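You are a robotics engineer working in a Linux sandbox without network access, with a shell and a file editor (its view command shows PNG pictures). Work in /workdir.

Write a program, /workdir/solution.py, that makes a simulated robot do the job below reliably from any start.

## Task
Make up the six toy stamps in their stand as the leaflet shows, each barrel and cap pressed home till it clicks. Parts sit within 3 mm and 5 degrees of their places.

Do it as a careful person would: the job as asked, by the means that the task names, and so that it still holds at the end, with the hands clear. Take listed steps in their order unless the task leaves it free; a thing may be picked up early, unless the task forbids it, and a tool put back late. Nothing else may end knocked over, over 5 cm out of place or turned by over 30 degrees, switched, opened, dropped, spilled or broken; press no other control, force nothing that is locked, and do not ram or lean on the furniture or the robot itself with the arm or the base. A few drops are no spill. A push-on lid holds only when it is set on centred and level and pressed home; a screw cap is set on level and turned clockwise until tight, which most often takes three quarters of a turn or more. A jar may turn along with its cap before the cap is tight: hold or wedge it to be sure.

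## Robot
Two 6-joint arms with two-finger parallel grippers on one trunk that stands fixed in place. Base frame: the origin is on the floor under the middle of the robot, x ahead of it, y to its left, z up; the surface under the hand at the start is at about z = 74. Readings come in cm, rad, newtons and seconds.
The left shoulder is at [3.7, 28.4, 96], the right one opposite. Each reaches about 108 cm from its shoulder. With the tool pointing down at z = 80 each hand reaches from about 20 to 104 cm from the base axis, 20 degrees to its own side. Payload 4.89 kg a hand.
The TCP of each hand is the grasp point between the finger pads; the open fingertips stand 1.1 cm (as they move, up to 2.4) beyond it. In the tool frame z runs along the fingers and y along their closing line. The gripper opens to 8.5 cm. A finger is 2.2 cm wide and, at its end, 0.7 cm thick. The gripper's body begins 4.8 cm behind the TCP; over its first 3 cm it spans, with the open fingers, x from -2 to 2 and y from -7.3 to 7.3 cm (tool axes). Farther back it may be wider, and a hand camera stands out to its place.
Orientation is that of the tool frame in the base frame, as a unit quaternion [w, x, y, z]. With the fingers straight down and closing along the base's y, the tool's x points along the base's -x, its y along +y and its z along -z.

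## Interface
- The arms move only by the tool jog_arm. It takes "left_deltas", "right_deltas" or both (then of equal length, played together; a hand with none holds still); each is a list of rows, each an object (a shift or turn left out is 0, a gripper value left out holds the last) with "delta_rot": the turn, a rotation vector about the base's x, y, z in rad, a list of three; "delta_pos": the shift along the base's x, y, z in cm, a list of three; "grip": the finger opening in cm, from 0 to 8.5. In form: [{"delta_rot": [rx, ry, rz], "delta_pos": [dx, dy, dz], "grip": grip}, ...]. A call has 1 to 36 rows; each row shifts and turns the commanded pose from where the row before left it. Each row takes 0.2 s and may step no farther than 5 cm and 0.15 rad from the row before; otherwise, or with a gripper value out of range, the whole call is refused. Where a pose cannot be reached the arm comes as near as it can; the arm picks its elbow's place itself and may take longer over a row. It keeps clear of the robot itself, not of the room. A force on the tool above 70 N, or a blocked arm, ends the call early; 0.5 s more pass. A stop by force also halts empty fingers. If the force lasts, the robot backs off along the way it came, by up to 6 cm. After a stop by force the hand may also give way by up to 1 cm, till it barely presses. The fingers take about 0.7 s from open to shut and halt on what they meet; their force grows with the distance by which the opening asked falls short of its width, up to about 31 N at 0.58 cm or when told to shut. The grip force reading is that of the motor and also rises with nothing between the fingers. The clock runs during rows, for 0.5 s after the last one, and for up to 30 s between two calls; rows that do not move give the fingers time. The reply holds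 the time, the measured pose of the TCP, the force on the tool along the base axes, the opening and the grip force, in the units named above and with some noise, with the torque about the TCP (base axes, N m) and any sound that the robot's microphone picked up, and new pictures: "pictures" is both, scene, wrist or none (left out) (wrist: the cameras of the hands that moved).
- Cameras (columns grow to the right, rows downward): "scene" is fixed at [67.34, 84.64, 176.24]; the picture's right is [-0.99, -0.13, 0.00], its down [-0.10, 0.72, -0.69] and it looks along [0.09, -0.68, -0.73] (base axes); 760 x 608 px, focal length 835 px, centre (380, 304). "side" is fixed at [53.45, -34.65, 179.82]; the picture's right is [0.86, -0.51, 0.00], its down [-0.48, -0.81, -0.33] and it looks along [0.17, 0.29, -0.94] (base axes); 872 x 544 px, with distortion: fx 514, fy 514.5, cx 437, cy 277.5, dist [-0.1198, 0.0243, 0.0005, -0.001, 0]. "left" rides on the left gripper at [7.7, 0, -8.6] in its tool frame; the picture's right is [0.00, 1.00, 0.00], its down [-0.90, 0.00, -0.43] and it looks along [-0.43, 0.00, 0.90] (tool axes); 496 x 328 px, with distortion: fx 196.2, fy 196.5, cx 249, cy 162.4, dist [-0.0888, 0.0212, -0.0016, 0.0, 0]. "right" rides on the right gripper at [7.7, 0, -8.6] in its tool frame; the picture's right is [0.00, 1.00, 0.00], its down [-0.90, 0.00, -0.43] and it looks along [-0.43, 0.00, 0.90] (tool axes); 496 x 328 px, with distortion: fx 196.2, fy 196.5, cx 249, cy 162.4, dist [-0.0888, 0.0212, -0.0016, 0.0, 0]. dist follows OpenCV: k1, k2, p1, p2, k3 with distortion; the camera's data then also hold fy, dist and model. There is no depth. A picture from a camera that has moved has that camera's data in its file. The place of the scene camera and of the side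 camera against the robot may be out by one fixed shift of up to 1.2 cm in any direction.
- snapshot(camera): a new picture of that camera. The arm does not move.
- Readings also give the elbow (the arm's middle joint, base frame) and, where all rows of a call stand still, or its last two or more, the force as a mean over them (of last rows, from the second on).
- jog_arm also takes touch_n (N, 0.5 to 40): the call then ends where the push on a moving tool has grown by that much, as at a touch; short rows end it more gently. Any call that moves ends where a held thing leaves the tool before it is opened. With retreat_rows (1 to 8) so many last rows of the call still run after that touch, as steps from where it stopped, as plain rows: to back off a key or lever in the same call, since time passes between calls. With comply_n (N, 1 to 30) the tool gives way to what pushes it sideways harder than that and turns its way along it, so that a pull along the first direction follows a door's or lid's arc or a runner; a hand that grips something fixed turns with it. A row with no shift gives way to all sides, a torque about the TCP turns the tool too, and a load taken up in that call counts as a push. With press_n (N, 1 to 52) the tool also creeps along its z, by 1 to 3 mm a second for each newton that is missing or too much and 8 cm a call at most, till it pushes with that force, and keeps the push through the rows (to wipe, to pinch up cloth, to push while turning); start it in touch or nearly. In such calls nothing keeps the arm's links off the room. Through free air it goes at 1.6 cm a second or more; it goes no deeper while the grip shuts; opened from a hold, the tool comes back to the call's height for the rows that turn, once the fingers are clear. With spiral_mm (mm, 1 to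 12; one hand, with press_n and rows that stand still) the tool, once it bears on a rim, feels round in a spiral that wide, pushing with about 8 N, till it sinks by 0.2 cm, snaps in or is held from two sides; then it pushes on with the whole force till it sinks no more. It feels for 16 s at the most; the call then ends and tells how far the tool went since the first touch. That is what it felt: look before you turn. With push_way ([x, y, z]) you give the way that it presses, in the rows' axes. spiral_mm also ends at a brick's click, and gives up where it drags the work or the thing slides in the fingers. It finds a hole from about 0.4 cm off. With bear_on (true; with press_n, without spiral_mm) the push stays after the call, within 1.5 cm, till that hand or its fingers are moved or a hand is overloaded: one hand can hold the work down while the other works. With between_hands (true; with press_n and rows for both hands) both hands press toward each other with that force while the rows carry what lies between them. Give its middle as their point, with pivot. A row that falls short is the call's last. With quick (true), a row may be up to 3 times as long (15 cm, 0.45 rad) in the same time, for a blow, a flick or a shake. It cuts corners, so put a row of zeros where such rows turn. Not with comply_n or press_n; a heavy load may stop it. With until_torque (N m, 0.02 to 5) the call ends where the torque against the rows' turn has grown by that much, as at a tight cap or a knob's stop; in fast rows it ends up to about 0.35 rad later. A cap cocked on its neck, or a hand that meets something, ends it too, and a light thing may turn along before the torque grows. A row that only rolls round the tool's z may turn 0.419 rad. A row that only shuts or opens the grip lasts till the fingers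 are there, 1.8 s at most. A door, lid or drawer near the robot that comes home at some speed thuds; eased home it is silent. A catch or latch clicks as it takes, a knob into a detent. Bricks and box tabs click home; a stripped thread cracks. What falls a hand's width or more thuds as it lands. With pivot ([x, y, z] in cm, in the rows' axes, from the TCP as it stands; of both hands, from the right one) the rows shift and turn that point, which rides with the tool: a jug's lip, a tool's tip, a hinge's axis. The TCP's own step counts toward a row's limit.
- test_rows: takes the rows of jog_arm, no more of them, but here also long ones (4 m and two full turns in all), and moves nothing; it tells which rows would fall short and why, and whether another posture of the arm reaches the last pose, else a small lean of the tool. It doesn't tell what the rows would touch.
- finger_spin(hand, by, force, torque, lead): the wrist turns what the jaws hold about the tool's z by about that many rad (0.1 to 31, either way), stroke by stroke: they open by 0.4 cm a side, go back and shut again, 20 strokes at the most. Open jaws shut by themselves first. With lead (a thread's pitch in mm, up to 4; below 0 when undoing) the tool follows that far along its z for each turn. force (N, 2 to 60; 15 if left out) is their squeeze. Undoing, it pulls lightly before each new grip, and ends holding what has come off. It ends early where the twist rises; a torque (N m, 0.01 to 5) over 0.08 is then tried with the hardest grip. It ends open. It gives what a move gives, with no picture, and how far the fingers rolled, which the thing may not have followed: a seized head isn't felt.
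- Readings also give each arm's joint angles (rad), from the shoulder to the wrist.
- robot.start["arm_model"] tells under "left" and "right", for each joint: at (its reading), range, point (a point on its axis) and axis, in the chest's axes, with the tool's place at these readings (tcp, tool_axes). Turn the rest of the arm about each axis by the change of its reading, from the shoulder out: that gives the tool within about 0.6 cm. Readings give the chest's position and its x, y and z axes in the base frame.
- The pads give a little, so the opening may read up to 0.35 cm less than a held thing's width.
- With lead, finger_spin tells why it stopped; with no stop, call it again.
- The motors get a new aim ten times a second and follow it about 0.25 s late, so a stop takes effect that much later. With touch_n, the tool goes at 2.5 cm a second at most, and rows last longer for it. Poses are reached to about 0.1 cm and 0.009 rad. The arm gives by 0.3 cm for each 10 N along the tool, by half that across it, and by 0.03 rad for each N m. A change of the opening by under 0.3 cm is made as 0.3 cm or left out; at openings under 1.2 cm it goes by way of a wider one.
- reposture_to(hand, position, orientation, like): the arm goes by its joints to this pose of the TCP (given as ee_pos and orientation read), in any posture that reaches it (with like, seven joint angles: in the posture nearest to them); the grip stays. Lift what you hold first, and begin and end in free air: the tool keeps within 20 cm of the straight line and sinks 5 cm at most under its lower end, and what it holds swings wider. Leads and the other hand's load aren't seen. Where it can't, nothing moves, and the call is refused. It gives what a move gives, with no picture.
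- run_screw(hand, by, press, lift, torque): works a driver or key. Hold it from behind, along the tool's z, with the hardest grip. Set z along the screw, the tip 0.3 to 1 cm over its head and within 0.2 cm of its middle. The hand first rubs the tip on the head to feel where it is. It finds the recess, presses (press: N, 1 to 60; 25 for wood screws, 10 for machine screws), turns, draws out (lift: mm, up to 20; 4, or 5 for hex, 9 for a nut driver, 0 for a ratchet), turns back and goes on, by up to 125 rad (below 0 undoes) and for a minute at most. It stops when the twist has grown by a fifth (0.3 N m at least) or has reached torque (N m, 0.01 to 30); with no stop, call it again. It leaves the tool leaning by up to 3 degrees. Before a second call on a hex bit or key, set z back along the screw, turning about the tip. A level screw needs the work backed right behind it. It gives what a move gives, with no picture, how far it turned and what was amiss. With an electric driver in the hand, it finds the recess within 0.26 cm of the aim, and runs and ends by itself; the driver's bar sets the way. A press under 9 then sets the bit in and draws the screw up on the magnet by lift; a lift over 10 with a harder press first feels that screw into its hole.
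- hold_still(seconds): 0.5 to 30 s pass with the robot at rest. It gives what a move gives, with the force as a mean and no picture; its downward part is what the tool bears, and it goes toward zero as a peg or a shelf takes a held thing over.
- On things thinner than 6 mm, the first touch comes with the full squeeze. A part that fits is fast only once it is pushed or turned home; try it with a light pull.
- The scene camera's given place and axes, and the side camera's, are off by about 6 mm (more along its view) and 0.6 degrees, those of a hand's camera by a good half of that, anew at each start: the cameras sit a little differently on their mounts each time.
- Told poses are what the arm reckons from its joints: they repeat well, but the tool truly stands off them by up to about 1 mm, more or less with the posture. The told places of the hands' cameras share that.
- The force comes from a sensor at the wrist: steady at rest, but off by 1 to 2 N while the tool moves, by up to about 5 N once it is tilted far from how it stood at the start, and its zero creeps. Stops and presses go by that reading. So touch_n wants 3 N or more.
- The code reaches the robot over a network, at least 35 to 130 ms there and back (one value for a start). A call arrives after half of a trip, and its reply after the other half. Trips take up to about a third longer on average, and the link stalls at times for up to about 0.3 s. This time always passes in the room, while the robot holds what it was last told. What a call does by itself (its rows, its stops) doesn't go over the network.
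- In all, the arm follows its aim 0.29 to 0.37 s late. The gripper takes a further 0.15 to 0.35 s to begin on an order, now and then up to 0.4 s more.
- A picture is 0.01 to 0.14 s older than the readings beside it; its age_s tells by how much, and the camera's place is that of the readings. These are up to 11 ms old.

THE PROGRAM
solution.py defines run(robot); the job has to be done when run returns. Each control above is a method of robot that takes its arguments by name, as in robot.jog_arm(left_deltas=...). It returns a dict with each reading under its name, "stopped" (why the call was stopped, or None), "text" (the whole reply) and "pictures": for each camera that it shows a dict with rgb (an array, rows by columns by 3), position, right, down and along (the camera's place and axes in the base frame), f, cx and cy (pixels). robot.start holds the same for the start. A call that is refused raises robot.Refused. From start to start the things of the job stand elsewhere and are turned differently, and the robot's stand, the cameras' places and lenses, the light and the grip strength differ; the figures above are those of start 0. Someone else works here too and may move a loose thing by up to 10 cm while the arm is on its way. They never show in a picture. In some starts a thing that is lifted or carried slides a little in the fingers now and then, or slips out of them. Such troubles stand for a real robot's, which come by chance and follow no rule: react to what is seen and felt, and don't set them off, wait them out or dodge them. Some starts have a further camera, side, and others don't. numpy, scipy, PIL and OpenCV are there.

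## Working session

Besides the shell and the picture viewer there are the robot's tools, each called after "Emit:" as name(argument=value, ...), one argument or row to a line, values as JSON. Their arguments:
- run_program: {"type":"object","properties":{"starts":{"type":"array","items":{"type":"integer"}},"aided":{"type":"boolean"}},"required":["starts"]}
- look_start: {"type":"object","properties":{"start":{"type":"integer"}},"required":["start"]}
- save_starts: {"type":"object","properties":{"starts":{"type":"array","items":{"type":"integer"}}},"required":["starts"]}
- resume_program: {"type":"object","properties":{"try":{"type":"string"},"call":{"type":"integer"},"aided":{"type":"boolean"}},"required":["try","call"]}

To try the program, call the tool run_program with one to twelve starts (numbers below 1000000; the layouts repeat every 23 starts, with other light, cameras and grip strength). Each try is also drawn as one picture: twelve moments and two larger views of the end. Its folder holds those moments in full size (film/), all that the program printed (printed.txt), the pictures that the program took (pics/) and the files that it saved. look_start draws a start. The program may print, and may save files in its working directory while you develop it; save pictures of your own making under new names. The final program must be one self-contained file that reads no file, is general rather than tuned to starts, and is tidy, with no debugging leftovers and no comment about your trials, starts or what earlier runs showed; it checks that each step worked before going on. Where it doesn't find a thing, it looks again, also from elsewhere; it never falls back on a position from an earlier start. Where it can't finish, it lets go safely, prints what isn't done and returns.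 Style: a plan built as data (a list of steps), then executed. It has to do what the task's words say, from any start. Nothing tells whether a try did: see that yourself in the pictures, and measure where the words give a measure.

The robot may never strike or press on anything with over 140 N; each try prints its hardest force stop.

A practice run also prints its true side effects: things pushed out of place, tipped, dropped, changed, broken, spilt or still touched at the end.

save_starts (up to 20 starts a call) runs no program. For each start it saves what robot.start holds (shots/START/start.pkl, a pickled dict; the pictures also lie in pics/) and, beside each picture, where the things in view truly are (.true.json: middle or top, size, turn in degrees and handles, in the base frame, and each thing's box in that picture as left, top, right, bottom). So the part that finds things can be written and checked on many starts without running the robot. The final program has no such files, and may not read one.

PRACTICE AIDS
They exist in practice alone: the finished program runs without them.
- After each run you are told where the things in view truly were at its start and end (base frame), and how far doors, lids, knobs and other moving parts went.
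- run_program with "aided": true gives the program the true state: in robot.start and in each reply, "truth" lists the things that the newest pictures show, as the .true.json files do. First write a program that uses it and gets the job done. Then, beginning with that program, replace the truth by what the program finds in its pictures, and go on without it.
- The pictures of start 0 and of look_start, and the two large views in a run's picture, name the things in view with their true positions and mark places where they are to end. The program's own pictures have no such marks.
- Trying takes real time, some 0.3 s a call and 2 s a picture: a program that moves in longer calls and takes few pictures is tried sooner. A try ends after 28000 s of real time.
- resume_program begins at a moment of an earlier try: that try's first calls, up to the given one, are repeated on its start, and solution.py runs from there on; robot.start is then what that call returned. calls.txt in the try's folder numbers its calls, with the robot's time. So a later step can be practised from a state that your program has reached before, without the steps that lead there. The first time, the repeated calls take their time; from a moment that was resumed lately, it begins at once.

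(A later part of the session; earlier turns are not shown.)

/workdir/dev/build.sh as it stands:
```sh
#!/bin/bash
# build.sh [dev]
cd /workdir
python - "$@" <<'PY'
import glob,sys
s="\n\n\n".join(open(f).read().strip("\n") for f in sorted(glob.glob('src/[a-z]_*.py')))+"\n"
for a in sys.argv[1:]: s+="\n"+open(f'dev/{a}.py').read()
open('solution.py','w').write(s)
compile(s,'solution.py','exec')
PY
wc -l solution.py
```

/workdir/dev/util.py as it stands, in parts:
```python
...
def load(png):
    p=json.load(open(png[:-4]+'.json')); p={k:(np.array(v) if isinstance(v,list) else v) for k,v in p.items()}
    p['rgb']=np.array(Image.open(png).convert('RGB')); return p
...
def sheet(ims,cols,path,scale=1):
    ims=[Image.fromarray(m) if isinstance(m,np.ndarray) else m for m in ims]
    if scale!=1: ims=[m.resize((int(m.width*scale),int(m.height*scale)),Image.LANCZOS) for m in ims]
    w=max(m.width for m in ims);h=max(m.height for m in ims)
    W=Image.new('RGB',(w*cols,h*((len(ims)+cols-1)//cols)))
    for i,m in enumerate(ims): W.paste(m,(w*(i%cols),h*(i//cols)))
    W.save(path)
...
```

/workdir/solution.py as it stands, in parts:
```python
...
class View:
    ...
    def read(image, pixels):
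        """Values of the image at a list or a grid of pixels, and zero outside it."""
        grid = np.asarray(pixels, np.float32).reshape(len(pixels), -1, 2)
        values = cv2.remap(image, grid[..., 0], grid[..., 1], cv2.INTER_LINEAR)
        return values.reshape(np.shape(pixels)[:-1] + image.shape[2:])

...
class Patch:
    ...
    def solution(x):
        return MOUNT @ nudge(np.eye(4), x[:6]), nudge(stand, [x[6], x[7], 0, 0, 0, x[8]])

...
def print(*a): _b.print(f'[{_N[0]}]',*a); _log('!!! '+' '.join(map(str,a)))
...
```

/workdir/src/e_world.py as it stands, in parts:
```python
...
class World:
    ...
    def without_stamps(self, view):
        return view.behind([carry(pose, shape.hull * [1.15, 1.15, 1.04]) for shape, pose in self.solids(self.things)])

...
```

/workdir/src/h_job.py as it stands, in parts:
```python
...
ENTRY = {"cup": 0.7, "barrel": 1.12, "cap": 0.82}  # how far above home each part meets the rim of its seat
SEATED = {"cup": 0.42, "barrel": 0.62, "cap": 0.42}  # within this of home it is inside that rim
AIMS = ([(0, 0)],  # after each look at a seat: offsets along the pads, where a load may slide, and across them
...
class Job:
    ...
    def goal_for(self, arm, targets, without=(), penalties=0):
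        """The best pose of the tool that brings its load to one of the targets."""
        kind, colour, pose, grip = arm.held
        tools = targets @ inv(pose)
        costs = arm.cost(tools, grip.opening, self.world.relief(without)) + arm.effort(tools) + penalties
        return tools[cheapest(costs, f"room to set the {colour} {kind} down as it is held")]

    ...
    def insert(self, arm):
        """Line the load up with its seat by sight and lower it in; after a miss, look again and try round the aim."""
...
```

```bash
cd /workdir; sed -i 's/SEATED = {"cup": 0.42,/SEATED = {"cup": 0.5,/' src/h_job.py; dev/build.sh; awk 'length>120{print FILENAME": "FNR": "length}' solution.py; python -m pyflakes solution.py 2>&1 | head; python - <<'E'
import ast,re
s=open('/workdir/solution.py').read(); t=ast.parse(s)
names=set()
for n in ast.walk(t):
    if isinstance(n,(ast.FunctionDef,ast.ClassDef)): names.add(n.name)
    if isinstance(n,ast.alias): names.add(n.asname or n.name)
    if isinstance(n,ast.Attribute) and isinstance(n.ctx,ast.Store): names.add(n.attr)
for n in t.body:
    if isinstance(n,ast.Assign):
        names|={x.id for g in n.targets for x in ast.walk(g) if isinstance(x,ast.Name)}
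print([n for n in sorted(names) if len(re.findall(r'\b'+n+r'\b',s))<2])
for f in ast.walk(t):
    if isinstance(f,ast.FunctionDef):
        st={x.id for x in ast.walk(f) if isinstance(x,ast.Name) and isinstance(x.ctx,ast.Store)}|{a.arg for a in f.args.args}
        ld={x.id for x in ast.walk(f) if isinstance(x,ast.Name) and isinstance(x.ctx,ast.Load)}
        if st-ld-{'_','self'}: print(f.name,st-ld-{'_','self'})
print([l for l in s.split('\n') if re.search(r'trial|start \d|debug|truth|TODO|open\(',l)])
E
sed -n '/^def wall_grip/,/^def cheapest/p;/^def plan_move/,/^def will_be/p' solution.py
```

```text
1747 solution.py
python3.13: No module named pyflakes
['run']
set_down {'grip'}
['    def in_the_open(self, point):', '            trial = copy(self)', '            trial.stand = start', '            clear = [trial.without_stamps(view) for view in views]', '                if in_range(point) and self.in_the_open(point) and self.built[colour] < len(KINDS):']
def wall_grip(kind, width, wall, lowest):
    """Holds across a part at every lean to its axis, the pads covering as much of its wall as they can.

    The pads keep off the table however the part rests, and above the given height when it is upright.
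    """
    shape, leans, holds = SHAPES[kind], np.arange(-174, 181, 6), []
    ends = lattice(np.arange(-1.5, 1.5, 0.05), [0], np.arange(-2.2, 2.2, 0.05)).reshape(-1, 3)
    line = np.linspace(*wall, 20)[:, None] * Z
    for lean in leans:
        tool = turn(Y, 180 - lean)
        x, _, z = (ends[:, None] + PAD_HALF * np.outer([-1, 1], tool[:3, 0])).T
        too_deep = ((z < lowest) & (abs(lean) <= 60) | (z > shape.half - 0.3) & (abs(lean) >= 120)
                    | (x * np.sign(lean) > shape.radius - 0.4) & (30 <= abs(lean) <= 150))
        across, _, along = ((line - ends[:, None]) @ tool[:3, :3]).T
        cover = np.sqrt(np.maximum(np.minimum(PAD_HALF - np.abs(across), -along), 0)).sum(0)
        holds.append(shift(ends[np.argmax(cover * ~too_deep.any(0))]) @ tool @ shift(-Z * tip_reach(width)))
    aslant = (np.clip(leans, -60, 60) / np.where(leans > 0, 25, 35)) ** 2
    return Grip(width, width + SLACK, np.array(holds), aslant * (kind != "barrel"))


def end_grip(kind):
    """Holds on the two ends of a lying part; a hollow one is taken so only in need."""
    width = 2 * SHAPES[kind].half
    holds = [frame(-side * Y, -side * Z, X, X * (1 - tip_reach(width))) for side in (-1, 1)]
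    return Grip(width, width + SLACK, np.array(holds), np.full(2, 3.0 if kind == "barrel" else 8.0))


def shallow(grip, depth):
    """The same holds with the fingers less deep, for a tight corner."""
    return grip._replace(holds=grip.holds @ shift(-Z * depth), penalties=grip.penalties + 4)


def off_centre(grip, offset):
    """The squarest of the holds with the pads to one side, for a part that lies against a wall."""
    square = np.abs(wrap(angle(axis_of(grip.holds), Z), 90)) < 20
    return grip._replace(holds=grip.holds[square] @ shift(X * offset), penalties=grip.penalties[square] + 4)


def askew(grip, degrees):
    """Holds at an angle to a lying part, which the shutting fingers turn into line."""
    return shallow(grip._replace(opening=5.9, holds=turn(X, degrees) @ grip.holds, penalties=grip.penalties + 3), 0.3)


WALLS = {"cup": wall_grip("cup", 3.3, (-0.82, 0.82), -0.05),
         "barrel": wall_grip("barrel", 3.25, (-1.1, 1.43), -0.95),
         "cap": wall_grip("cap", 3.0, (-0.69, 0.63), -0.42)}
GRIPS = {kind: [variant for grip in (WALLS[kind], end_grip(kind))
                for variant in (grip, shallow(grip, 0.45), *(off_centre(grip, x) for x in (-0.6, -0.3, 0.3, 0.6)))]
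         for kind in KINDS}
GRIPS["barrel"] += [askew(WALLS["barrel"], -30), askew(WALLS["barrel"], 30)]
FINGERTIPS = Grip(0, 0, np.array([turn(Y, 180 - lean) @ shift([-PAD_HALF * np.sign(lean), 0, -tip_reach(0)])
                                  for lean in range(-24, 25, 6)]), np.abs(np.arange(-24, 25, 6)) / 12)


def cheapest(costs, lack):
def plan_move(world, arms, thing, aside=False):
    """The best way to take a part: to bring it home at once, or to set it down first where it can be taken better."""
    kind, walls, relief = thing.kind, WALLS[thing.kind], world.relief([thing])
    home, home_relief = world.seat(thing.colour) @ shift(Z * HOME[kind]), world.relief([thing, thing.colour])
    home_costs = [grip_costs(arm, walls, home, home_relief) for arm in arms]

    def straight(pose, turns):
        """The best move home for a part that may arrive there in so many turns about its axis."""
        legible = kind != "cap" or angle(axis_of(pose), Z) < 35
        arrivals = [np.tile(costs.reshape(len(costs), turns, -1).min(1), turns) for costs in home_costs]
        return min((best_move(arm, walls, arrival + grip_costs(arm, walls, pose, relief, legible & (arrival < np.inf)))
                    for arm, arrival in zip(arms, arrivals)), key=lambda move: move.cost)
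    moves = [] if aside else [straight(thing.pose, symmetry(kind, thing.colour))]
    if aside or moves[0].cost > DETOUR + 1:
        takes = [(arm, grip, grip_costs(arm, grip, thing.pose, relief)) for arm in arms for grip in GRIPS[kind]]
        takes = sorted(takes, key=lambda take: best_move(*take).cost)[:4]
        for stance in STANCES[kind]:
            for stop in (shift(spot) @ rest for spot in free_spots(world) for rest in RESTS[kind][stance]):
                onward = DETOUR + min(straight(stop, len(SPINS)).cost, 20)
                for arm, grip, take in takes:
                    put = grip_costs(arm, grip, stop, relief, np.isfinite(take).any(1)[:, None]).min(1)[:, None]
                    moves.append(best_move(arm, grip, take + put + onward, stop))
            if any(move.cost < np.inf for move in moves):
                break
    return moves[cheapest([move.cost for move in moves], f"room to take the {thing.colour} {kind}")[0]]


def will_be_walled_in(world, arms, thing):
```

```bash
cd /workdir; python - <<'E'
def sub(f,a,b):
    s=open(f).read(); assert s.count(a)==1,(f,a,s.count(a)); open(f,'w').write(s.replace(a,b))
sub('/workdir/src/h_job.py','''        kind, colour, pose, grip = arm.held
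        slant''','''        kind, colour, pose, _ = arm.held
        slant''')
sub('/workdir/src/e_world.py','''            trial = copy(self)
            trial.stand = start
            clear = [trial.without_stamps(view) for view in views]''','''            supposed = copy(self)
            supposed.stand = start
            clear = [supposed.without_stamps(view) for view in views]''')
E
dev/build.sh; md5sum solution.py; tail -n 12 solution.py
```

```text
1747 solution.py
9f4180ffb684a037859a2c65e82ae2a8  solution.py
]


def run(robot):
    job = Job(robot)
    for done, step in enumerate(PLAN):
        if not job.carry_out(step) and step.needed:
            print("Not done:", "; ".join(left.name for left in PLAN[done:] if left.needed))
            break
    else:
        print("All six stamps are made up.")
    job.withdraw()
```

Emit:
run_program(
  starts=[1012,1014,1017,1019,1021,1024,1027,1028,1031,1033],
)

```text
start 1012: the program ran to its end; ended at 994 s after 398 calls; force stops 0; side effects: none; picture: runs/028_start1012/film.png
truly, at the start (base frame, cm): red dust cup middle [80.5, 17.5, 75.5], turned -146.0 degrees; orange dust cup middle [95.2, 26.4, 75.5], turned 127.0 degrees; yellow dust cup middle [86.5, -20.2, 75.5], turned 95.0 degrees; green dust cup middle [86.9, 18.7, 75.5], turned -96.0 degrees; blue dust cup middle [77.2, 26.2, 75.5], turned -40.0 degrees; purple dust cup middle [93.5, 15.5, 75.5], turned -123.0 degrees; red stamp barrel middle [82.5, -33.9, 76.2], turned 109.0 degrees; red picture cap middle [83.4, 11.5, 75.3], turned 122.0 degrees; orange stamp barrel middle [96.5, -21.9, 76.2], turned 24.0 degrees; orange picture cap middle [72.9, -3.7, 75.3], turned -116.0 degrees; yellow stamp barrel middle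 [77.7, -24.9, 76.2], turned -87.0 degrees; yellow picture cap middle [73.5, 3.5, 75.3], turned 110.0 degrees; green stamp barrel middle [70.5, -25.5, 76.2], turned -141.0 degrees; green picture cap middle [98.6, -4.8, 75.3], turned -180.0 degrees; blue stamp barrel middle [76.9, 9.0, 76.2], turned -147.0 degrees; blue picture cap middle [68.3, -12.1, 75.3], turned 44.0 degrees
truly, at the end (base frame, cm): red dust cup middle [87.8, 1.4, 77.5], turned -158.0 degrees; orange dust cup middle [87.8, -4.8, 77.5], turned 104.0 degrees; yellow dust cup middle [87.8, -11.0, 77.5], turned 109.0 degrees; green dust cup middle [81.6, 1.4, 77.5], turned -109.0 degrees; blue dust cup middle [81.6, -4.8, 77.5], turned -64.0 degrees; purple dust cup middle [81.7, -11.0, 77.5], turned -135.0 degrees; red stamp barrel middle [87.8, 1.4, 79.6], turned -97.0 degrees; red picture cap middle [87.8, 1.4, 81.7], turned -91.0 degrees; orange stamp barrel middle [87.8, -4.8, 79.6], turned -121.0 degrees; orange picture cap middle [87.8, -4.8, 81.7], turned -126.0 degrees; yellow stamp barrel middle [87.8, -11.0, 79.6], turned -177.0 degrees; yellow picture cap middle [87.8, -11.0, 81.7], turned 126.0 degrees; green stamp barrel middle [81.6, 1.4, 79.6], turned 123.0 degrees; green picture cap middle [81.6, 1.4, 81.7], turned -162.0 degrees; blue stamp barrel middle [81.6, -4.8, 79.6], turned -141.0 degrees; blue picture cap middle [81.6, -4.8, 81.7], turned -91.0 degrees
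All six stamps are made up.

start 1014: the program ran to its end; ended at 1004 s after 404 calls; force stops 0; side effects: none; picture: runs/028_start1014/film.png
truly, at the start (base frame, cm): red dust cup middle [76.7, 25.8, 75.5], turned 92.0 degrees; orange dust cup middle [77.5, 10.2, 75.5], turned -90.0 degrees; yellow dust cup middle [64.5, -35.0, 75.5], turned -52.0 degrees; green dust cup middle [77.3, 18.9, 75.5], turned 50.0 degrees; blue dust cup middle [70.7, 25.7, 75.5], turned 156.0 degrees; purple dust cup middle [84.9, 17.9, 75.5], turned 22.0 degrees; red stamp barrel middle [80.4, -53.8, 75.6], turned -76.0 degrees; red picture cap middle [66.6, 2.9, 75.3], turned -167.0 degrees; orange stamp barrel middle [92.5, -3.3, 76.2], turned -124.0 degrees; orange picture cap middle [70.9, -21.3, 75.3], turned -163.0 degrees; yellow stamp barrel middle [88.4, -25.0, 76.2], turned -166.0 degrees; yellow picture cap middle [83.5, 26.7, 75.3], turned -74.0 degrees; green stamp barrel middle [81.4, -25.1, 76.2], turned 138.0 degrees; green picture cap middle [91.7, -18.9, 75.3], turned -121.0 degrees; blue stamp barrel middle [64.6, 12.0, 76.2], turned -62.0 degrees; blue picture cap middle [91.9, -39.5, 75.3], turned -13.0 degrees
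truly, at the end (base frame, cm): red dust cup middle [82.8, 1.4, 77.5], turned 81.0 degrees; orange dust cup middle [82.8, -4.8, 77.5], turned -100.0 degrees; yellow dust cup middle [82.9, -11.0, 77.5], turned -38.0 degrees; green dust cup middle [76.6, 1.4, 77.5], turned 51.0 degrees; blue dust cup middle [76.6, -4.7, 77.5], turned 120.0 degrees; purple dust cup middle [76.7, -11.0, 77.5], turned 11.0 degrees; red stamp barrel middle [82.8, 1.4, 79.6], turned 15.0 degrees; red picture cap middle [82.8, 1.4, 81.7], turned -89.0 degrees; orange stamp barrel middle [82.8, -4.8, 79.6], turned -179.0 degrees; orange picture cap middle [82.8, -4.8, 81.7], turned -161.0 degrees; yellow stamp barrel middle [82.9, -11.0, 79.6], turned -83.0 degrees; yellow picture cap middle [82.9, -11.0, 81.7], turned -90.0 degrees; green stamp barrel middle [76.6, 1.4, 79.6], turned -142.0 degrees; green picture cap middle [76.6, 1.4, 81.7], turned -90.0 degrees; blue stamp barrel middle [76.6, -4.7, 79.6], turned -159.0 degrees; blue picture cap middle [76.6, -4.7, 81.7], turned -91.0 degrees
All six stamps are made up.

start 1017: the program ran to its end; ended at 1226 s after 488 calls; force stops 0; side effects: none; picture: runs/028_start1017/film.png
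truly, at the start (base frame, cm): red dust cup middle [64.5, 15.8, 75.5], turned -95.0 degrees; orange dust cup middle [87.9, 11.7, 75.5], turned 104.0 degrees; yellow dust cup middle [90.3, -33.4, 75.5], turned 146.0 degrees; green dust cup middle [82.8, 18.7, 75.5], turned -144.0 degrees; blue dust cup middle [71.4, 24.2, 75.5], turned -90.0 degrees; purple dust cup middle [68.9, 7.2, 75.5], turned -125.0 degrees; red stamp barrel middle [67.4, -47.2, 75.6], turned 66.0 degrees; red picture cap middle [69.7, 14.6, 75.3], turned -29.0 degrees; orange stamp barrel middle [71.8, -26.9, 76.2], turned 161.0 degrees; orange picture cap middle [84.8, -40.3, 75.2], turned 72.0 degrees; yellow stamp barrel middle [66.0, -27.1, 76.2], turned 166.0 degrees; yellow picture cap middle [92.6, 3.8, 75.3], turned 3.0 degrees; green stamp barrel middle [65.0, -21.1, 76.2], turned 10.0 degrees; green picture cap middle [81.8, -22.4, 75.3], turned 163.0 degrees; blue stamp barrel middle [79.9, 24.7, 76.2], turned -56.0 degrees; blue picture cap middle [92.9, -16.6, 75.3], turned 131.0 degrees
truly, at the end (base frame, cm): red dust cup middle [82.8, 1.3, 77.5], turned -107.0 degrees; orange dust cup middle [82.8, -4.8, 77.5], turned 90.0 degrees; yellow dust cup middle [82.9, -11.0, 77.5], turned 157.0 degrees; green dust cup middle [76.6, 1.4, 77.5], turned -158.0 degrees; blue dust cup middle [76.6, -4.9, 77.5], turned -122.0 degrees; purple dust cup middle [76.7, -11.0, 77.5], turned -136.0 degrees; red stamp barrel middle [82.8, 1.3, 79.6], turned 17.0 degrees; red picture cap middle [82.8, 1.3, 81.7], turned -90.0 degrees; orange stamp barrel middle [82.8, -4.8, 79.6], turned -72.0 degrees; orange picture cap middle [82.8, -4.8, 81.7], turned 126.0 degrees; yellow stamp barrel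 middle [82.9, -11.0, 79.6], turned -68.0 degrees; yellow picture cap middle [82.9, -11.0, 81.7], turned -19.0 degrees; green stamp barrel middle [76.6, 1.4, 79.6], turned -108.0 degrees; green picture cap middle [76.6, 1.4, 81.7], turned -162.0 degrees; blue stamp barrel middle [76.6, -4.9, 79.6], turned -160.0 degrees; blue picture cap middle [76.6, -4.9, 81.7], turned -91.0 degrees
fit the red barrel: the red barrel is no longer between the fingers
All six stamps are made up.

start 1019: the program ran to its end; ended at 1124 s after 446 calls; force stops 0; side effects: none; picture: runs/028_start1019/film.png
truly, at the start (base frame, cm): red dust cup middle [69.1, 6.7, 75.5], turned 149.0 degrees; orange dust cup middle [74.2, 21.5, 75.5], turned 142.0 degrees; yellow dust cup middle [63.4, -5.8, 75.5], turned -39.0 degrees; green dust cup middle [82.0, 10.6, 75.5], turned 23.0 degrees; blue dust cup middle [64.4, 15.6, 75.5], turned -73.0 degrees; purple dust cup middle [87.8, 7.0, 75.5], turned -67.0 degrees; red stamp barrel middle [65.6, -46.2, 75.6], turned -77.0 degrees; red picture cap middle [71.9, 14.3, 75.3], turned 104.0 degrees; orange stamp barrel middle [90.2, -6.8, 76.2], turned -25.0 degrees; orange picture cap middle [83.0, -40.9, 75.3], turned 123.0 degrees; yellow stamp barrel middle [72.9, -31.4, 76.2], turned 164.0 degrees; yellow picture cap middle [86.9, 17.9, 75.3], turned -16.0 degrees; green stamp barrel middle [93.5, -40.6, 76.2], turned 153.0 degrees; green picture cap middle [88.0, -36.6, 75.3], turned -5.0 degrees; blue stamp barrel middle [65.6, 0.7, 76.2], turned 153.0 degrees; blue picture cap middle [62.9, -33.6, 75.2], turned 2.0 degrees
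truly, at the end (base frame, cm): red dust cup middle [82.9, -3.6, 77.5], turned 148.0 degrees; orange dust cup middle [82.9, -9.8, 77.5], turned 117.0 degrees; yellow dust cup middle [82.9, -16.0, 77.5], turned -52.0 degrees; green dust cup middle [76.7, -3.6, 77.5], turned 11.0 degrees; blue dust cup middle [76.6, -9.8, 77.5], turned -99.0 degrees; purple dust cup middle [76.7, -16.0, 77.5], turned -94.0 degrees; red stamp barrel middle [82.9, -3.6, 79.6], turned -145.0 degrees; red picture cap middle [82.9, -3.6, 81.7], turned -90.0 degrees; orange stamp barrel middle [82.9, -9.8, 79.6], turned -145.0 degrees; orange picture cap middle [82.9, -9.8, 81.7], turned 126.0 degrees; yellow stamp barrel middle [82.9, -16.0, 79.6], turned -61.0 degrees; yellow picture cap middle [82.9, -16.0, 81.7], turned -17.0 degrees; green stamp barrel middle [76.7, -3.6, 79.6], turned 178.0 degrees; green picture cap middle [76.7, -3.6, 81.7], turned 54.0 degrees; blue stamp barrel middle [76.6, -9.8, 79.6], turned 130.0 degrees; blue picture cap middle [76.6, -9.8, 81.7], turned -92.0 degrees
fit the orange cap: the orange cap, or something beside it, has moved
All six stamps are made up.

start 1021: the program ran to its end; ended at 1245 s after 491 calls; force stops 0; side effects: none; picture: runs/028_start1021/film.png
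truly, at the start (base frame, cm): red dust cup middle [69.4, 13.6, 75.5], turned -148.0 degrees; orange dust cup middle [86.0, 20.0, 75.5], turned -46.0 degrees; yellow dust cup middle [71.7, -31.6, 75.5], turned 124.0 degrees; green dust cup middle [76.5, 12.3, 75.5], turned 91.0 degrees; blue dust cup middle [76.4, 19.2, 75.5], turned -90.0 degrees; purple dust cup middle [96.0, 12.8, 75.5], turned 127.0 degrees; red stamp barrel middle [95.9, -6.5, 76.2], turned 133.0 degrees; red picture cap middle [90.4, 6.5, 75.3], turned 33.0 degrees; orange stamp barrel middle [81.7, -35.4, 76.2], turned -150.0 degrees; orange picture cap middle [95.0, -26.0, 75.3], turned 3.0 degrees; yellow stamp barrel middle [68.5, -5.5, 76.2], turned -136.0 degrees; yellow picture cap middle [97.6, 6.5, 75.3], turned -127.0 degrees; green stamp barrel middle [86.2, -41.8, 76.2], turned 71.0 degrees; green picture cap middle [92.5, -36.9, 75.3], turned -55.0 degrees; blue stamp barrel middle [85.2, 7.9, 76.2], turned 58.0 degrees; blue picture cap middle [72.0, -17.1, 75.3], turned -108.0 degrees
truly, at the end (base frame, cm): red dust cup middle [87.9, -3.6, 77.5], turned -172.0 degrees; orange dust cup middle [87.9, -9.8, 77.5], turned -70.0 degrees; yellow dust cup middle [87.9, -16.0, 77.5], turned 122.0 degrees; green dust cup middle [81.6, -3.6, 77.5], turned 80.0 degrees; blue dust cup middle [81.6, -9.8, 77.5], turned -101.0 degrees; purple dust cup middle [81.7, -16.0, 77.5], turned 102.0 degrees; red stamp barrel middle [87.9, -3.6, 79.6], turned -73.0 degrees; red picture cap middle [87.9, -3.6, 81.7], turned -89.0 degrees; orange stamp barrel middle [87.9, -9.8, 79.6], turned -85.0 degrees; orange picture cap middle [87.9, -9.8, 81.7], turned 17.0 degrees; yellow stamp barrel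 middle [87.9, -16.0, 79.6], turned -96.0 degrees; yellow picture cap middle [87.9, -16.0, 81.7], turned -163.0 degrees; green stamp barrel middle [81.6, -3.6, 79.6], turned 137.0 degrees; green picture cap middle [81.6, -3.6, 81.7], turned -18.0 degrees; blue stamp barrel middle [81.6, -9.8, 79.6], turned 178.0 degrees; blue picture cap middle [81.6, -9.8, 81.7], turned -92.0 degrees
fit the green cap: the green cap, or something beside it, has moved
All six stamps are made up.

start 1024: the program ran to its end; ended at 1041 s after 416 calls; force stops 0; side effects: none; picture: runs/028_start1024/film.png
truly, at the start (base frame, cm): red dust cup middle [82.3, 23.2, 75.5], turned -48.0 degrees; orange dust cup middle [77.3, 13.5, 75.5], turned 73.0 degrees; yellow dust cup middle [85.9, -36.4, 75.5], turned -91.0 degrees; green dust cup middle [91.8, 4.2, 75.5], turned -30.0 degrees; blue dust cup middle [66.7, 9.4, 75.5], turned -68.0 degrees; purple dust cup middle [64.4, 21.9, 75.5], turned -144.0 degrees; red stamp barrel middle [99.3, -30.1, 75.6], turned -148.0 degrees; red picture cap middle [72.1, 11.9, 75.3], turned 96.0 degrees; orange stamp barrel middle [63.7, -7.6, 76.2], turned 128.0 degrees; orange picture cap middle [94.8, -18.3, 75.1], turned 1.0 degrees; yellow stamp barrel middle [65.3, -38.3, 76.2], turned 47.0 degrees; yellow picture cap middle [67.4, 2.9, 75.3], turned 90.0 degrees; green stamp barrel middle [73.9, -27.2, 76.2], turned 76.0 degrees; green picture cap middle [82.2, -17.7, 75.3], turned -37.0 degrees; blue stamp barrel middle [86.0, 11.8, 76.2], turned 20.0 degrees; blue picture cap middle [88.7, -21.8, 75.3], turned -59.0 degrees
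truly, at the end (base frame, cm): red dust cup middle [82.8, 1.3, 77.5], turned -60.0 degrees; orange dust cup middle [82.8, -4.9, 77.5], turned 60.0 degrees; yellow dust cup middle [82.8, -11.0, 77.5], turned -79.0 degrees; green dust cup middle [76.7, 1.4, 77.5], turned -30.0 degrees; blue dust cup middle [76.6, -4.8, 77.5], turned -92.0 degrees; purple dust cup middle [76.6, -11.0, 77.5], turned -170.0 degrees; red stamp barrel middle [82.8, 1.3, 79.6], turned -32.0 degrees; red picture cap middle [82.8, 1.3, 81.7], turned -90.0 degrees; orange stamp barrel middle [82.8, -4.9, 79.6], turned -60.0 degrees; orange picture cap middle [82.8, -4.9, 81.7], turned 18.0 degrees; yellow stamp barrel middle [82.8, -11.0, 79.6], turned 175.0 degrees; yellow picture cap middle [82.8, -11.0, 81.7], turned 54.0 degrees; green stamp barrel middle [76.7, 1.4, 79.6], turned 130.0 degrees; green picture cap middle [76.7, 1.4, 81.7], turned -17.0 degrees; blue stamp barrel middle [76.6, -4.8, 79.6], turned 159.0 degrees; blue picture cap middle [76.6, -4.8, 81.7], turned -91.0 degrees
All six stamps are made up.

start 1027: the program ran to its end; ended at 1226 s after 508 calls; force stops 0; side effects: none; picture: runs/028_start1027/film.png
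truly, at the start (base frame, cm): red dust cup middle [94.2, 24.4, 75.5], turned -102.0 degrees; orange dust cup middle [73.7, 23.7, 75.5], turned 48.0 degrees; yellow dust cup middle [92.6, -19.2, 75.5], turned 49.0 degrees; green dust cup middle [85.9, 25.0, 75.5], turned -4.0 degrees; blue dust cup middle [89.2, 8.8, 75.5], turned 76.0 degrees; purple dust cup middle [97.9, 16.7, 75.5], turned -49.0 degrees; red stamp barrel middle [97.3, -25.1, 76.2], turned -177.0 degrees; red picture cap middle [70.4, 17.1, 75.3], turned -118.0 degrees; orange stamp barrel middle [79.4, -35.6, 76.2], turned -106.0 degrees; orange picture cap middle [80.3, -27.4, 75.3], turned -65.0 degrees; yellow stamp barrel middle [96.3, -34.5, 76.2], turned 78.0 degrees; yellow picture cap middle [97.3, 5.6, 75.3], turned 90.0 degrees; green stamp barrel middle [92.0, -47.0, 75.6], turned 109.0 degrees; green picture cap middle [94.9, -13.8, 75.3], turned 179.0 degrees; blue stamp barrel middle [76.7, 11.0, 76.2], turned 83.0 degrees; blue picture cap middle [69.6, -39.3, 75.3], turned 117.0 degrees
truly, at the end (base frame, cm): red dust cup middle [87.9, 1.3, 77.5], turned -115.0 degrees; orange dust cup middle [87.9, -4.8, 77.5], turned 35.0 degrees; yellow dust cup middle [87.9, -11.0, 77.5], turned 32.0 degrees; green dust cup middle [81.6, 1.4, 77.5], turned -22.0 degrees; blue dust cup middle [81.7, -4.8, 77.5], turned 115.0 degrees; purple dust cup middle [81.7, -11.0, 77.5], turned -85.0 degrees; red stamp barrel middle [87.9, 1.3, 79.6], turned -96.0 degrees; red picture cap middle [87.9, 1.3, 81.7], turned -90.0 degrees; orange stamp barrel middle [87.9, -4.8, 79.6], turned -157.0 degrees; orange picture cap middle [87.9, -4.8, 81.7], turned -53.0 degrees; yellow stamp barrel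 middle [87.9, -11.0, 79.6], turned -179.0 degrees; yellow picture cap middle [87.9, -11.0, 81.7], turned 55.0 degrees; green stamp barrel middle [81.6, 1.4, 79.6], turned -127.0 degrees; green picture cap middle [81.6, 1.4, 81.7], turned -161.0 degrees; blue stamp barrel middle [81.7, -4.8, 79.6], turned -173.0 degrees; blue picture cap middle [81.7, -4.8, 81.7], turned -88.0 degrees
fit the yellow barrel: the yellow barrel is no longer between the fingers
fit the green barrel: the green barrel did not go into its seat
All six stamps are made up.

start 1028: the program ran to its end; ended at 961 s after 395 calls; force stops 0; side effects: none; picture: runs/028_start1028/film.png
truly, at the start (base frame, cm): red dust cup middle [79.9, 24.2, 75.5], turned -90.0 degrees; orange dust cup middle [77.7, 17.0, 75.5], turned 94.0 degrees; yellow dust cup middle [87.2, -26.9, 75.5], turned -77.0 degrees; green dust cup middle [92.2, 7.0, 75.5], turned 163.0 degrees; blue dust cup middle [73.7, 24.3, 75.5], turned 139.0 degrees; purple dust cup middle [87.2, 25.9, 75.5], turned -105.0 degrees; red stamp barrel middle [89.8, -6.6, 76.2], turned 92.0 degrees; red picture cap middle [72.6, 8.9, 75.3], turned -42.0 degrees; orange stamp barrel middle [100.7, -33.5, 75.6], turned 140.0 degrees; orange picture cap middle [91.7, -18.5, 75.3], turned 6.0 degrees; yellow stamp barrel middle [61.8, 3.3, 75.9], turned 135.0 degrees; yellow picture cap middle [84.3, 12.3, 75.3], turned 1.0 degrees; green stamp barrel middle [73.6, -34.6, 76.2], turned -9.0 degrees; green picture cap middle [69.4, -2.3, 75.3], turned -152.0 degrees; blue stamp barrel middle [65.2, 18.4, 76.2], turned -23.0 degrees; blue picture cap middle [63.4, -31.4, 75.3], turned 142.0 degrees
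truly, at the end (base frame, cm): red dust cup middle [82.8, 1.4, 77.5], turned -102.0 degrees; orange dust cup middle [82.8, -4.7, 77.5], turned 83.0 degrees; yellow dust cup middle [82.9, -11.0, 77.5], turned -58.0 degrees; green dust cup middle [76.6, 1.4, 77.5], turned 160.0 degrees; blue dust cup middle [76.7, -4.8, 77.5], turned 100.0 degrees; purple dust cup middle [76.6, -11.0, 77.5], turned -129.0 degrees; red stamp barrel middle [82.8, 1.4, 79.6], turned -81.0 degrees; red picture cap middle [82.8, 1.4, 81.7], turned -91.0 degrees; orange stamp barrel middle [82.8, -4.7, 79.6], turned 58.0 degrees; orange picture cap middle [82.8, -4.7, 81.7], turned 19.0 degrees; yellow stamp barrel middle [82.9, -11.0, 79.6], turned 77.0 degrees; yellow picture cap middle [82.9, -11.0, 81.7], turned -17.0 degrees; green stamp barrel middle [76.6, 1.4, 79.6], turned 169.0 degrees; green picture cap middle [76.6, 1.4, 81.7], turned -162.0 degrees; blue stamp barrel middle [76.7, -4.8, 79.6], turned -158.0 degrees; blue picture cap middle [76.7, -4.8, 81.7], turned -90.0 degrees
All six stamps are made up.

start 1031: the program ran to its end; ended at 985 s after 410 calls; force stops 0; side effects: none; picture: runs/028_start1031/film.png
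truly, at the start (base frame, cm): red dust cup middle [79.9, 34.2, 75.5], turned -90.0 degrees; orange dust cup middle [73.0, 35.2, 75.5], turned -38.0 degrees; yellow dust cup middle [93.4, -15.6, 75.5], turned 68.0 degrees; green dust cup middle [83.3, 18.4, 75.5], turned -156.0 degrees; blue dust cup middle [93.2, 24.6, 75.5], turned -43.0 degrees; purple dust cup middle [76.9, 22.4, 75.5], turned 94.0 degrees; red stamp barrel middle [72.2, -12.5, 76.2], turned -79.0 degrees; red picture cap middle [66.0, 29.6, 75.3], turned 156.0 degrees; orange stamp barrel middle [80.1, -35.3, 75.6], turned 51.0 degrees; orange picture cap middle [87.5, -29.2, 75.3], turned 1.0 degrees; yellow stamp barrel middle [67.5, -24.6, 76.2], turned -17.0 degrees; yellow picture cap middle [67.6, 14.0, 75.3], turned 168.0 degrees; green stamp barrel middle [92.9, -2.4, 76.2], turned -120.0 degrees; green picture cap middle [92.2, -24.9, 75.3], turned -74.0 degrees; blue stamp barrel middle [70.8, 21.4, 76.2], turned 72.0 degrees; blue picture cap middle [64.1, -2.0, 75.3], turned -4.0 degrees
truly, at the end (base frame, cm): red dust cup middle [82.8, 11.4, 77.5], turned -100.0 degrees; orange dust cup middle [82.8, 5.1, 77.5], turned -63.0 degrees; yellow dust cup middle [82.8, -1.0, 77.5], turned 68.0 degrees; green dust cup middle [76.7, 11.4, 77.5], turned -146.0 degrees; blue dust cup middle [76.6, 5.2, 77.5], turned -53.0 degrees; purple dust cup middle [76.6, -1.1, 77.5], turned 83.0 degrees; red stamp barrel middle [82.8, 11.4, 79.6], turned 172.0 degrees; red picture cap middle [82.8, 11.4, 81.7], turned -89.0 degrees; orange stamp barrel middle [82.8, 5.1, 79.6], turned 96.0 degrees; orange picture cap middle [82.8, 5.1, 81.7], turned 17.0 degrees; yellow stamp barrel middle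 [82.8, -1.0, 79.6], turned -178.0 degrees; yellow picture cap middle [82.8, -1.0, 81.7], turned 127.0 degrees; green stamp barrel middle [76.7, 11.4, 79.6], turned 103.0 degrees; green picture cap middle [76.7, 11.4, 81.7], turned -19.0 degrees; blue stamp barrel middle [76.6, 5.2, 79.6], turned -155.0 degrees; blue picture cap middle [76.6, 5.2, 81.7], turned -89.0 degrees
All six stamps are made up.

start 1033: the program ran to its end; ended at 1258 s after 486 calls; force stops 0; side effects: none; picture: runs/028_start1033/film.png
truly, at the start (base frame, cm): red dust cup middle [71.6, 12.0, 75.5], turned -121.0 degrees; orange dust cup middle [89.3, 12.9, 75.5], turned 84.0 degrees; yellow dust cup middle [66.5, -9.4, 75.5], turned 148.0 degrees; green dust cup middle [83.2, 11.9, 75.5], turned -177.0 degrees; blue dust cup middle [64.6, -1.4, 75.5], turned -107.0 degrees; purple dust cup middle [92.9, 4.9, 75.5], turned -41.0 degrees; red stamp barrel middle [92.0, -6.6, 76.2], turned -149.0 degrees; red picture cap middle [64.5, 16.2, 75.3], turned 89.0 degrees; orange stamp barrel middle [61.9, -17.1, 75.8], turned 150.0 degrees; orange picture cap middle [64.5, -31.3, 75.3], turned 57.0 degrees; yellow stamp barrel middle [91.8, -17.0, 76.2], turned 164.0 degrees; yellow picture cap middle [85.0, 19.5, 75.3], turned -98.0 degrees; green stamp barrel middle [85.9, -43.3, 76.2], turned 95.0 degrees; green picture cap middle [64.6, -37.0, 75.3], turned -47.0 degrees; blue stamp barrel middle [77.1, 18.1, 76.2], turned 130.0 degrees; blue picture cap middle [70.8, -42.9, 75.3], turned -53.0 degrees
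truly, at the end (base frame, cm): red dust cup middle [82.8, -3.6, 77.5], turned -132.0 degrees; orange dust cup middle [82.8, -9.9, 77.5], turned 60.0 degrees; yellow dust cup middle [82.8, -16.0, 77.5], turned 135.0 degrees; green dust cup middle [76.6, -3.7, 77.5], turned 172.0 degrees; blue dust cup middle [76.6, -9.9, 77.5], turned -148.0 degrees; purple dust cup middle [76.6, -16.0, 77.5], turned -55.0 degrees; red stamp barrel middle [82.8, -3.6, 79.6], turned -168.0 degrees; red picture cap middle [82.8, -3.6, 81.7], turned -90.0 degrees; orange stamp barrel middle [82.8, -9.9, 79.6], turned 180.0 degrees; orange picture cap middle [82.8, -9.9, 81.7], turned 53.0 degrees; yellow stamp barrel middle [82.8, -16.0, 79.6], turned -179.0 degrees; yellow picture cap middle [82.8, -16.0, 81.7], turned -90.0 degrees; green stamp barrel middle [76.6, -3.7, 79.6], turned 148.0 degrees; green picture cap middle [76.6, -3.7, 81.7], turned -18.0 degrees; blue stamp barrel middle [76.6, -9.9, 79.6], turned -130.0 degrees; blue picture cap middle [76.6, -9.9, 81.7], turned -91.0 degrees
fit the green cap: the green cap, or something beside it, has moved
All six stamps are made up.
```

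```bash
cd /workdir && md5sum solution.py && ls runs | grep '^028' && ls runs/028_start1012 && ls runs/028_start1012/pics | tail -10 && cat dev/util.py && cat dev/t_purple.py
```

```text
9f4180ffb684a037859a2c65e82ae2a8  solution.py
028_start1012
028_start1014
028_start1017
028_start1019
028_start1021
028_start1024
028_start1027
028_start1028
028_start1031
028_start1033
calls.txt
film
film.png
pics
printed.txt
solution.py
443_right.json
443_right.png
445_right.json
445_right.png
447_right.json
447_right.png
449_right.json
449_right.png
451_right.json
451_right.png
import numpy as np, cv2, json, pickle, glob
from PIL import Image
def K(p): return np.array([[p['f'],0,p['cx']],[0,p.get('fy',p['f']),p['cy']],[0,0,1.]])
def D(p): return np.array(p.get('dist',[0,0,0,0,0]),float)
def Rc(p): return np.array([p['right'],p['down'],p['along']],float)
def rays(p,uv):
    uv=np.array(uv,float).reshape(-1,1,2)
    n=cv2.undistortPointsIter(uv,K(p),D(p),None,None,(3,30,1e-9)).reshape(-1,2)
    return np.c_[n,np.ones(len(n))]@Rc(p)
def onz(p,uv,z):
    d=rays(p,uv); o=np.array(p['position']); return o+d*((z-o[2])/d[:,2:3])
def proj(p,X):
    c=(np.array(X,float).reshape(-1,3)-p['position'])@Rc(p).T
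    return cv2.projectPoints(c,np.zeros(3),np.zeros(3),K(p),D(p))[0].reshape(-1,2)
def tri(obs):
    A=np.zeros((3,3));b=np.zeros(3)
    for p,uv in obs:
        d=rays(p,uv)[0];d/=np.linalg.norm(d);M=np.eye(3)-np.outer(d,d);A+=M;b+=M@p['position']
    return np.linalg.solve(A,b)
def load(png):
    p=json.load(open(png[:-4]+'.json')); p={k:(np.array(v) if isinstance(v,list) else v) for k,v in p.items()}
    p['rgb']=np.array(Image.open(png).convert('RGB')); return p
def start(i): return pickle.load(open(f'/workdir/shots/{i}/start.pkl','rb'))
def truth(i):
    T={}
    for f in glob.glob(f'/workdir/shots/{i}/pics/*.true.json'):
        for t in json.load(open(f))['things']: T[t['name']]=t
    return T
def sheet(ims,cols,path,scale=1):
    ims=[Image.fromarray(m) if isinstance(m,np.ndarray) else m for m in ims]
    if scale!=1: ims=[m.resize((int(m.width*scale),int(m.height*scale)),Image.LANCZOS) for m in ims]
    w=max(m.width for m in ims);h=max(m.height for m in ims)
    W=Image.new('RGB',(w*cols,h*((len(ims)+cols-1)//cols)))
    for i,m in enumerate(ims): W.paste(m,(w*(i%cols),h*(i//cols)))
    W.save(path)
def plane(p,o,ex,ey,w,h,s):
    u,v=np.meshgrid(np.arange(w)/s,np.arange(h)/s)
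    X=np.array(o)+u[...,None]*np.array(ex)+v[...,None]*np.array(ey)
    c=(X-p['position'])@Rc(p).T; z=np.maximum(c[...,2],1e-3); x=c[...,0]/z;y=c[...,1]/z;r=x*x+y*y;d=D(p)
    k=1+d[0]*r+d[1]*r*r
    U=(x*k+2*d[2]*x*y+d[3]*(r+2*x*x))*p['f']+p['cx'];V=(y*k+2*d[3]*x*y+d[2]*(r+2*y*y))*p.get('fy',p['f'])+p['cy']
    return cv2.remap(p['rgb'],U.astype('f4'),V.astype('f4'),cv2.INTER_CUBIC)
def log(run):
    out=[]
    with open(f'/workdir/runs/{run}/log.pkl','rb') as f:
        while True:
            try: out.append(pickle.load(f))
            except EOFError: return out
from scipy.spatial.transform import Rotation as Rot
COLL=[1,2,5,6,8,11,12,16,18,20,21,22]
def tool(r,h):
    q=r[h+'_orientation'];T=np.eye(4);T[:3,:3]=Rot.from_quat([*q[1:],q[0]]).as_matrix();T[:3,3]=r[h+'_ee_pos'];return T
def shots(run):
    return [(h,r,p) for n,k,r in log(run)[1:] for h,p in (r.get('pictures') or {}).items() if h in('left','right')]
# t_purple.py run:call:x,y,z ... rectified crops, up = +x
import sys; sys.path.insert(0,'/workdir/dev')
from util import *
ims=[]
for a in sys.argv[1:]:
    run,i,c=a.split(':'); c=np.array(eval(c),float); p=list(log(run)[int(i)][2]['pictures'].values())[0]
    s=np.linspace(2.5,-2.5,300); P=np.stack(np.meshgrid(s,s,[0],indexing='ij'),-1)[:,:,0]+c
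    uv=proj(p,P).reshape(300,300,2).astype(np.float32); ims.append(cv2.remap(p['rgb'],uv[...,0],uv[...,1],cv2.INTER_CUBIC))
sheet(ims,5,'/workdir/v/a.png',1)
```

```bash
cd /workdir && cat runs/028_start1027/printed.txt; sed -n 1,60p solution.py
```

```text
fit the yellow barrel: the yellow barrel is no longer between the fingers
fit the green barrel: the green barrel did not go into its seat
All six stamps are made up.
"""Make up six toy stamps in their stand, in the order of the leaflet.

Lengths are in cm, angles in degrees unless a name says otherwise, and poses are 4 x 4 matrices.
A part's own frame has its origin in the middle and z along the axis, upward in the finished stamp.
"""
from collections import namedtuple
from contextlib import suppress
from copy import copy
from dataclasses import dataclass
from itertools import product

import cv2
import numpy as np
from scipy.ndimage import binary_fill_holes, gaussian_filter
from scipy.spatial.transform import Rotation

# ----------------------------------------------------------------------------- the job

KINDS = ("cup", "barrel", "cap")
BACK_ROW, FRONT_ROW = ("red", "orange", "yellow"), ("green", "blue", "purple")
PARTS = [(kind, colour) for row in (BACK_ROW, FRONT_ROW) for kind in KINDS for colour in row]

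TABLE_Z, MAT_Z, STAND_Z = 74.0, 74.6, 77.3
MAT_HALF, STAND_HALF = np.array([15.5, 35.0]), np.array([6.2, 9.5])
HOLE_PITCH, HOLE_DEPTH = 6.15, 0.7
HOLES = {colour: np.array([x * HOLE_PITCH / 2, (1 - i) * HOLE_PITCH, -HOLE_DEPTH])
         for x, row in ((1, BACK_ROW), (-1, FRONT_ROW)) for i, colour in enumerate(row)}
HOME = {"cup": 0.9, "barrel": 2.95, "cap": 5.1}  # height of each part's middle above its hole's floor
HUES = {"red": (-8, 11, 6), "orange": (18, 32, 6), "yellow": (37, 55, 5),  # from, to, and fading out over
        "green": (80, 160, 18), "blue": (205, 240, 12), "purple": (258, 308, 14)}
WOOD_HUE = 32


class Trouble(Exception):
    """A step did not work; the message says what was seen or felt."""


class NoRoom(Trouble):
    """No pose of a hand was found for what is to be done."""


# ----------------------------------------------------------------------------- geometry

X, Y, Z = np.eye(3)
LOCKED = 1e-3  # the spread of a fitted parameter that is not to change


def norm(v):
    return np.linalg.norm(v, axis=-1)


def unit(v):
    return v / np.maximum(norm(v), 1e-9)[..., None]


def dot(a, b):
    return np.sum(a * b, axis=-1)


def angle(a, b):
```

```bash
cd /workdir && for r in runs/028_*; do echo $r $(ls $r/pics/*.png | tail -4 | xargs -n1 basename); done; ls runs/028_start1012/film; tail -20 runs/028_start1012/calls.txt | cut -c1-200; python3 - <<'E'
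import sys,glob; sys.path.insert(0,'dev')
from util import *
ims=[]
for r in sorted(glob.glob('runs/028_*')):
    f=sorted(glob.glob(r+'/pics/*.png'))[-1]
    ims.append(load(f)['rgb'])
sheet(ims,3,'v/a.png',1)
E
```

```text
runs/028_start1012 445_right.png 447_right.png 449_right.png 451_right.png
runs/028_start1014 451_right.png 453_right.png 455_right.png 457_right.png
runs/028_start1017 540_right.png 542_right.png 544_right.png 546_right.png
runs/028_start1019 488_right.png 490_right.png 492_right.png 501_right.png
runs/028_start1021 535_right.png 537_right.png 545_right.png 547_right.png
runs/028_start1024 462_right.png 464_right.png 466_right.png 468_right.png
runs/028_start1027 552_right.png 554_right.png 562_right.png 564_right.png
runs/028_start1028 439_right.png 441_right.png 443_right.png 445_right.png
runs/028_start1031 454_left.png 456_left.png 459_left.png 461_left.png
runs/028_start1033 529_right.png 531_right.png 539_right.png 542_right.png
00_0s.png
01_41s.png
02_75s.png
03_97s.png
04_156s.png
05_225s.png
06_316s.png
07_445s.png
08_614s.png
09_724s.png
10_850s.png
11_994s.png
379 952.4 s jog_arm
380 954.7 s jog_arm
381 956.2 s jog_arm
382 958.0 s jog_arm
383 963.6 s jog_arm
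384 968.0 s jog_arm
385 968.9 s jog_arm
386 972.7 s jog_arm
387 973.6 s jog_arm
388 975.6 s jog_arm
389 976.5 s jog_arm
390 978.5 s jog_arm
391 979.4 s jog_arm
392 981.8 s jog_arm
393 982.7 s jog_arm
394 984.9 s jog_arm
395 985.9 s jog_arm
396 987.9 s jog_arm
397 988.9 s jog_arm
398 993.5 s jog_arm
```

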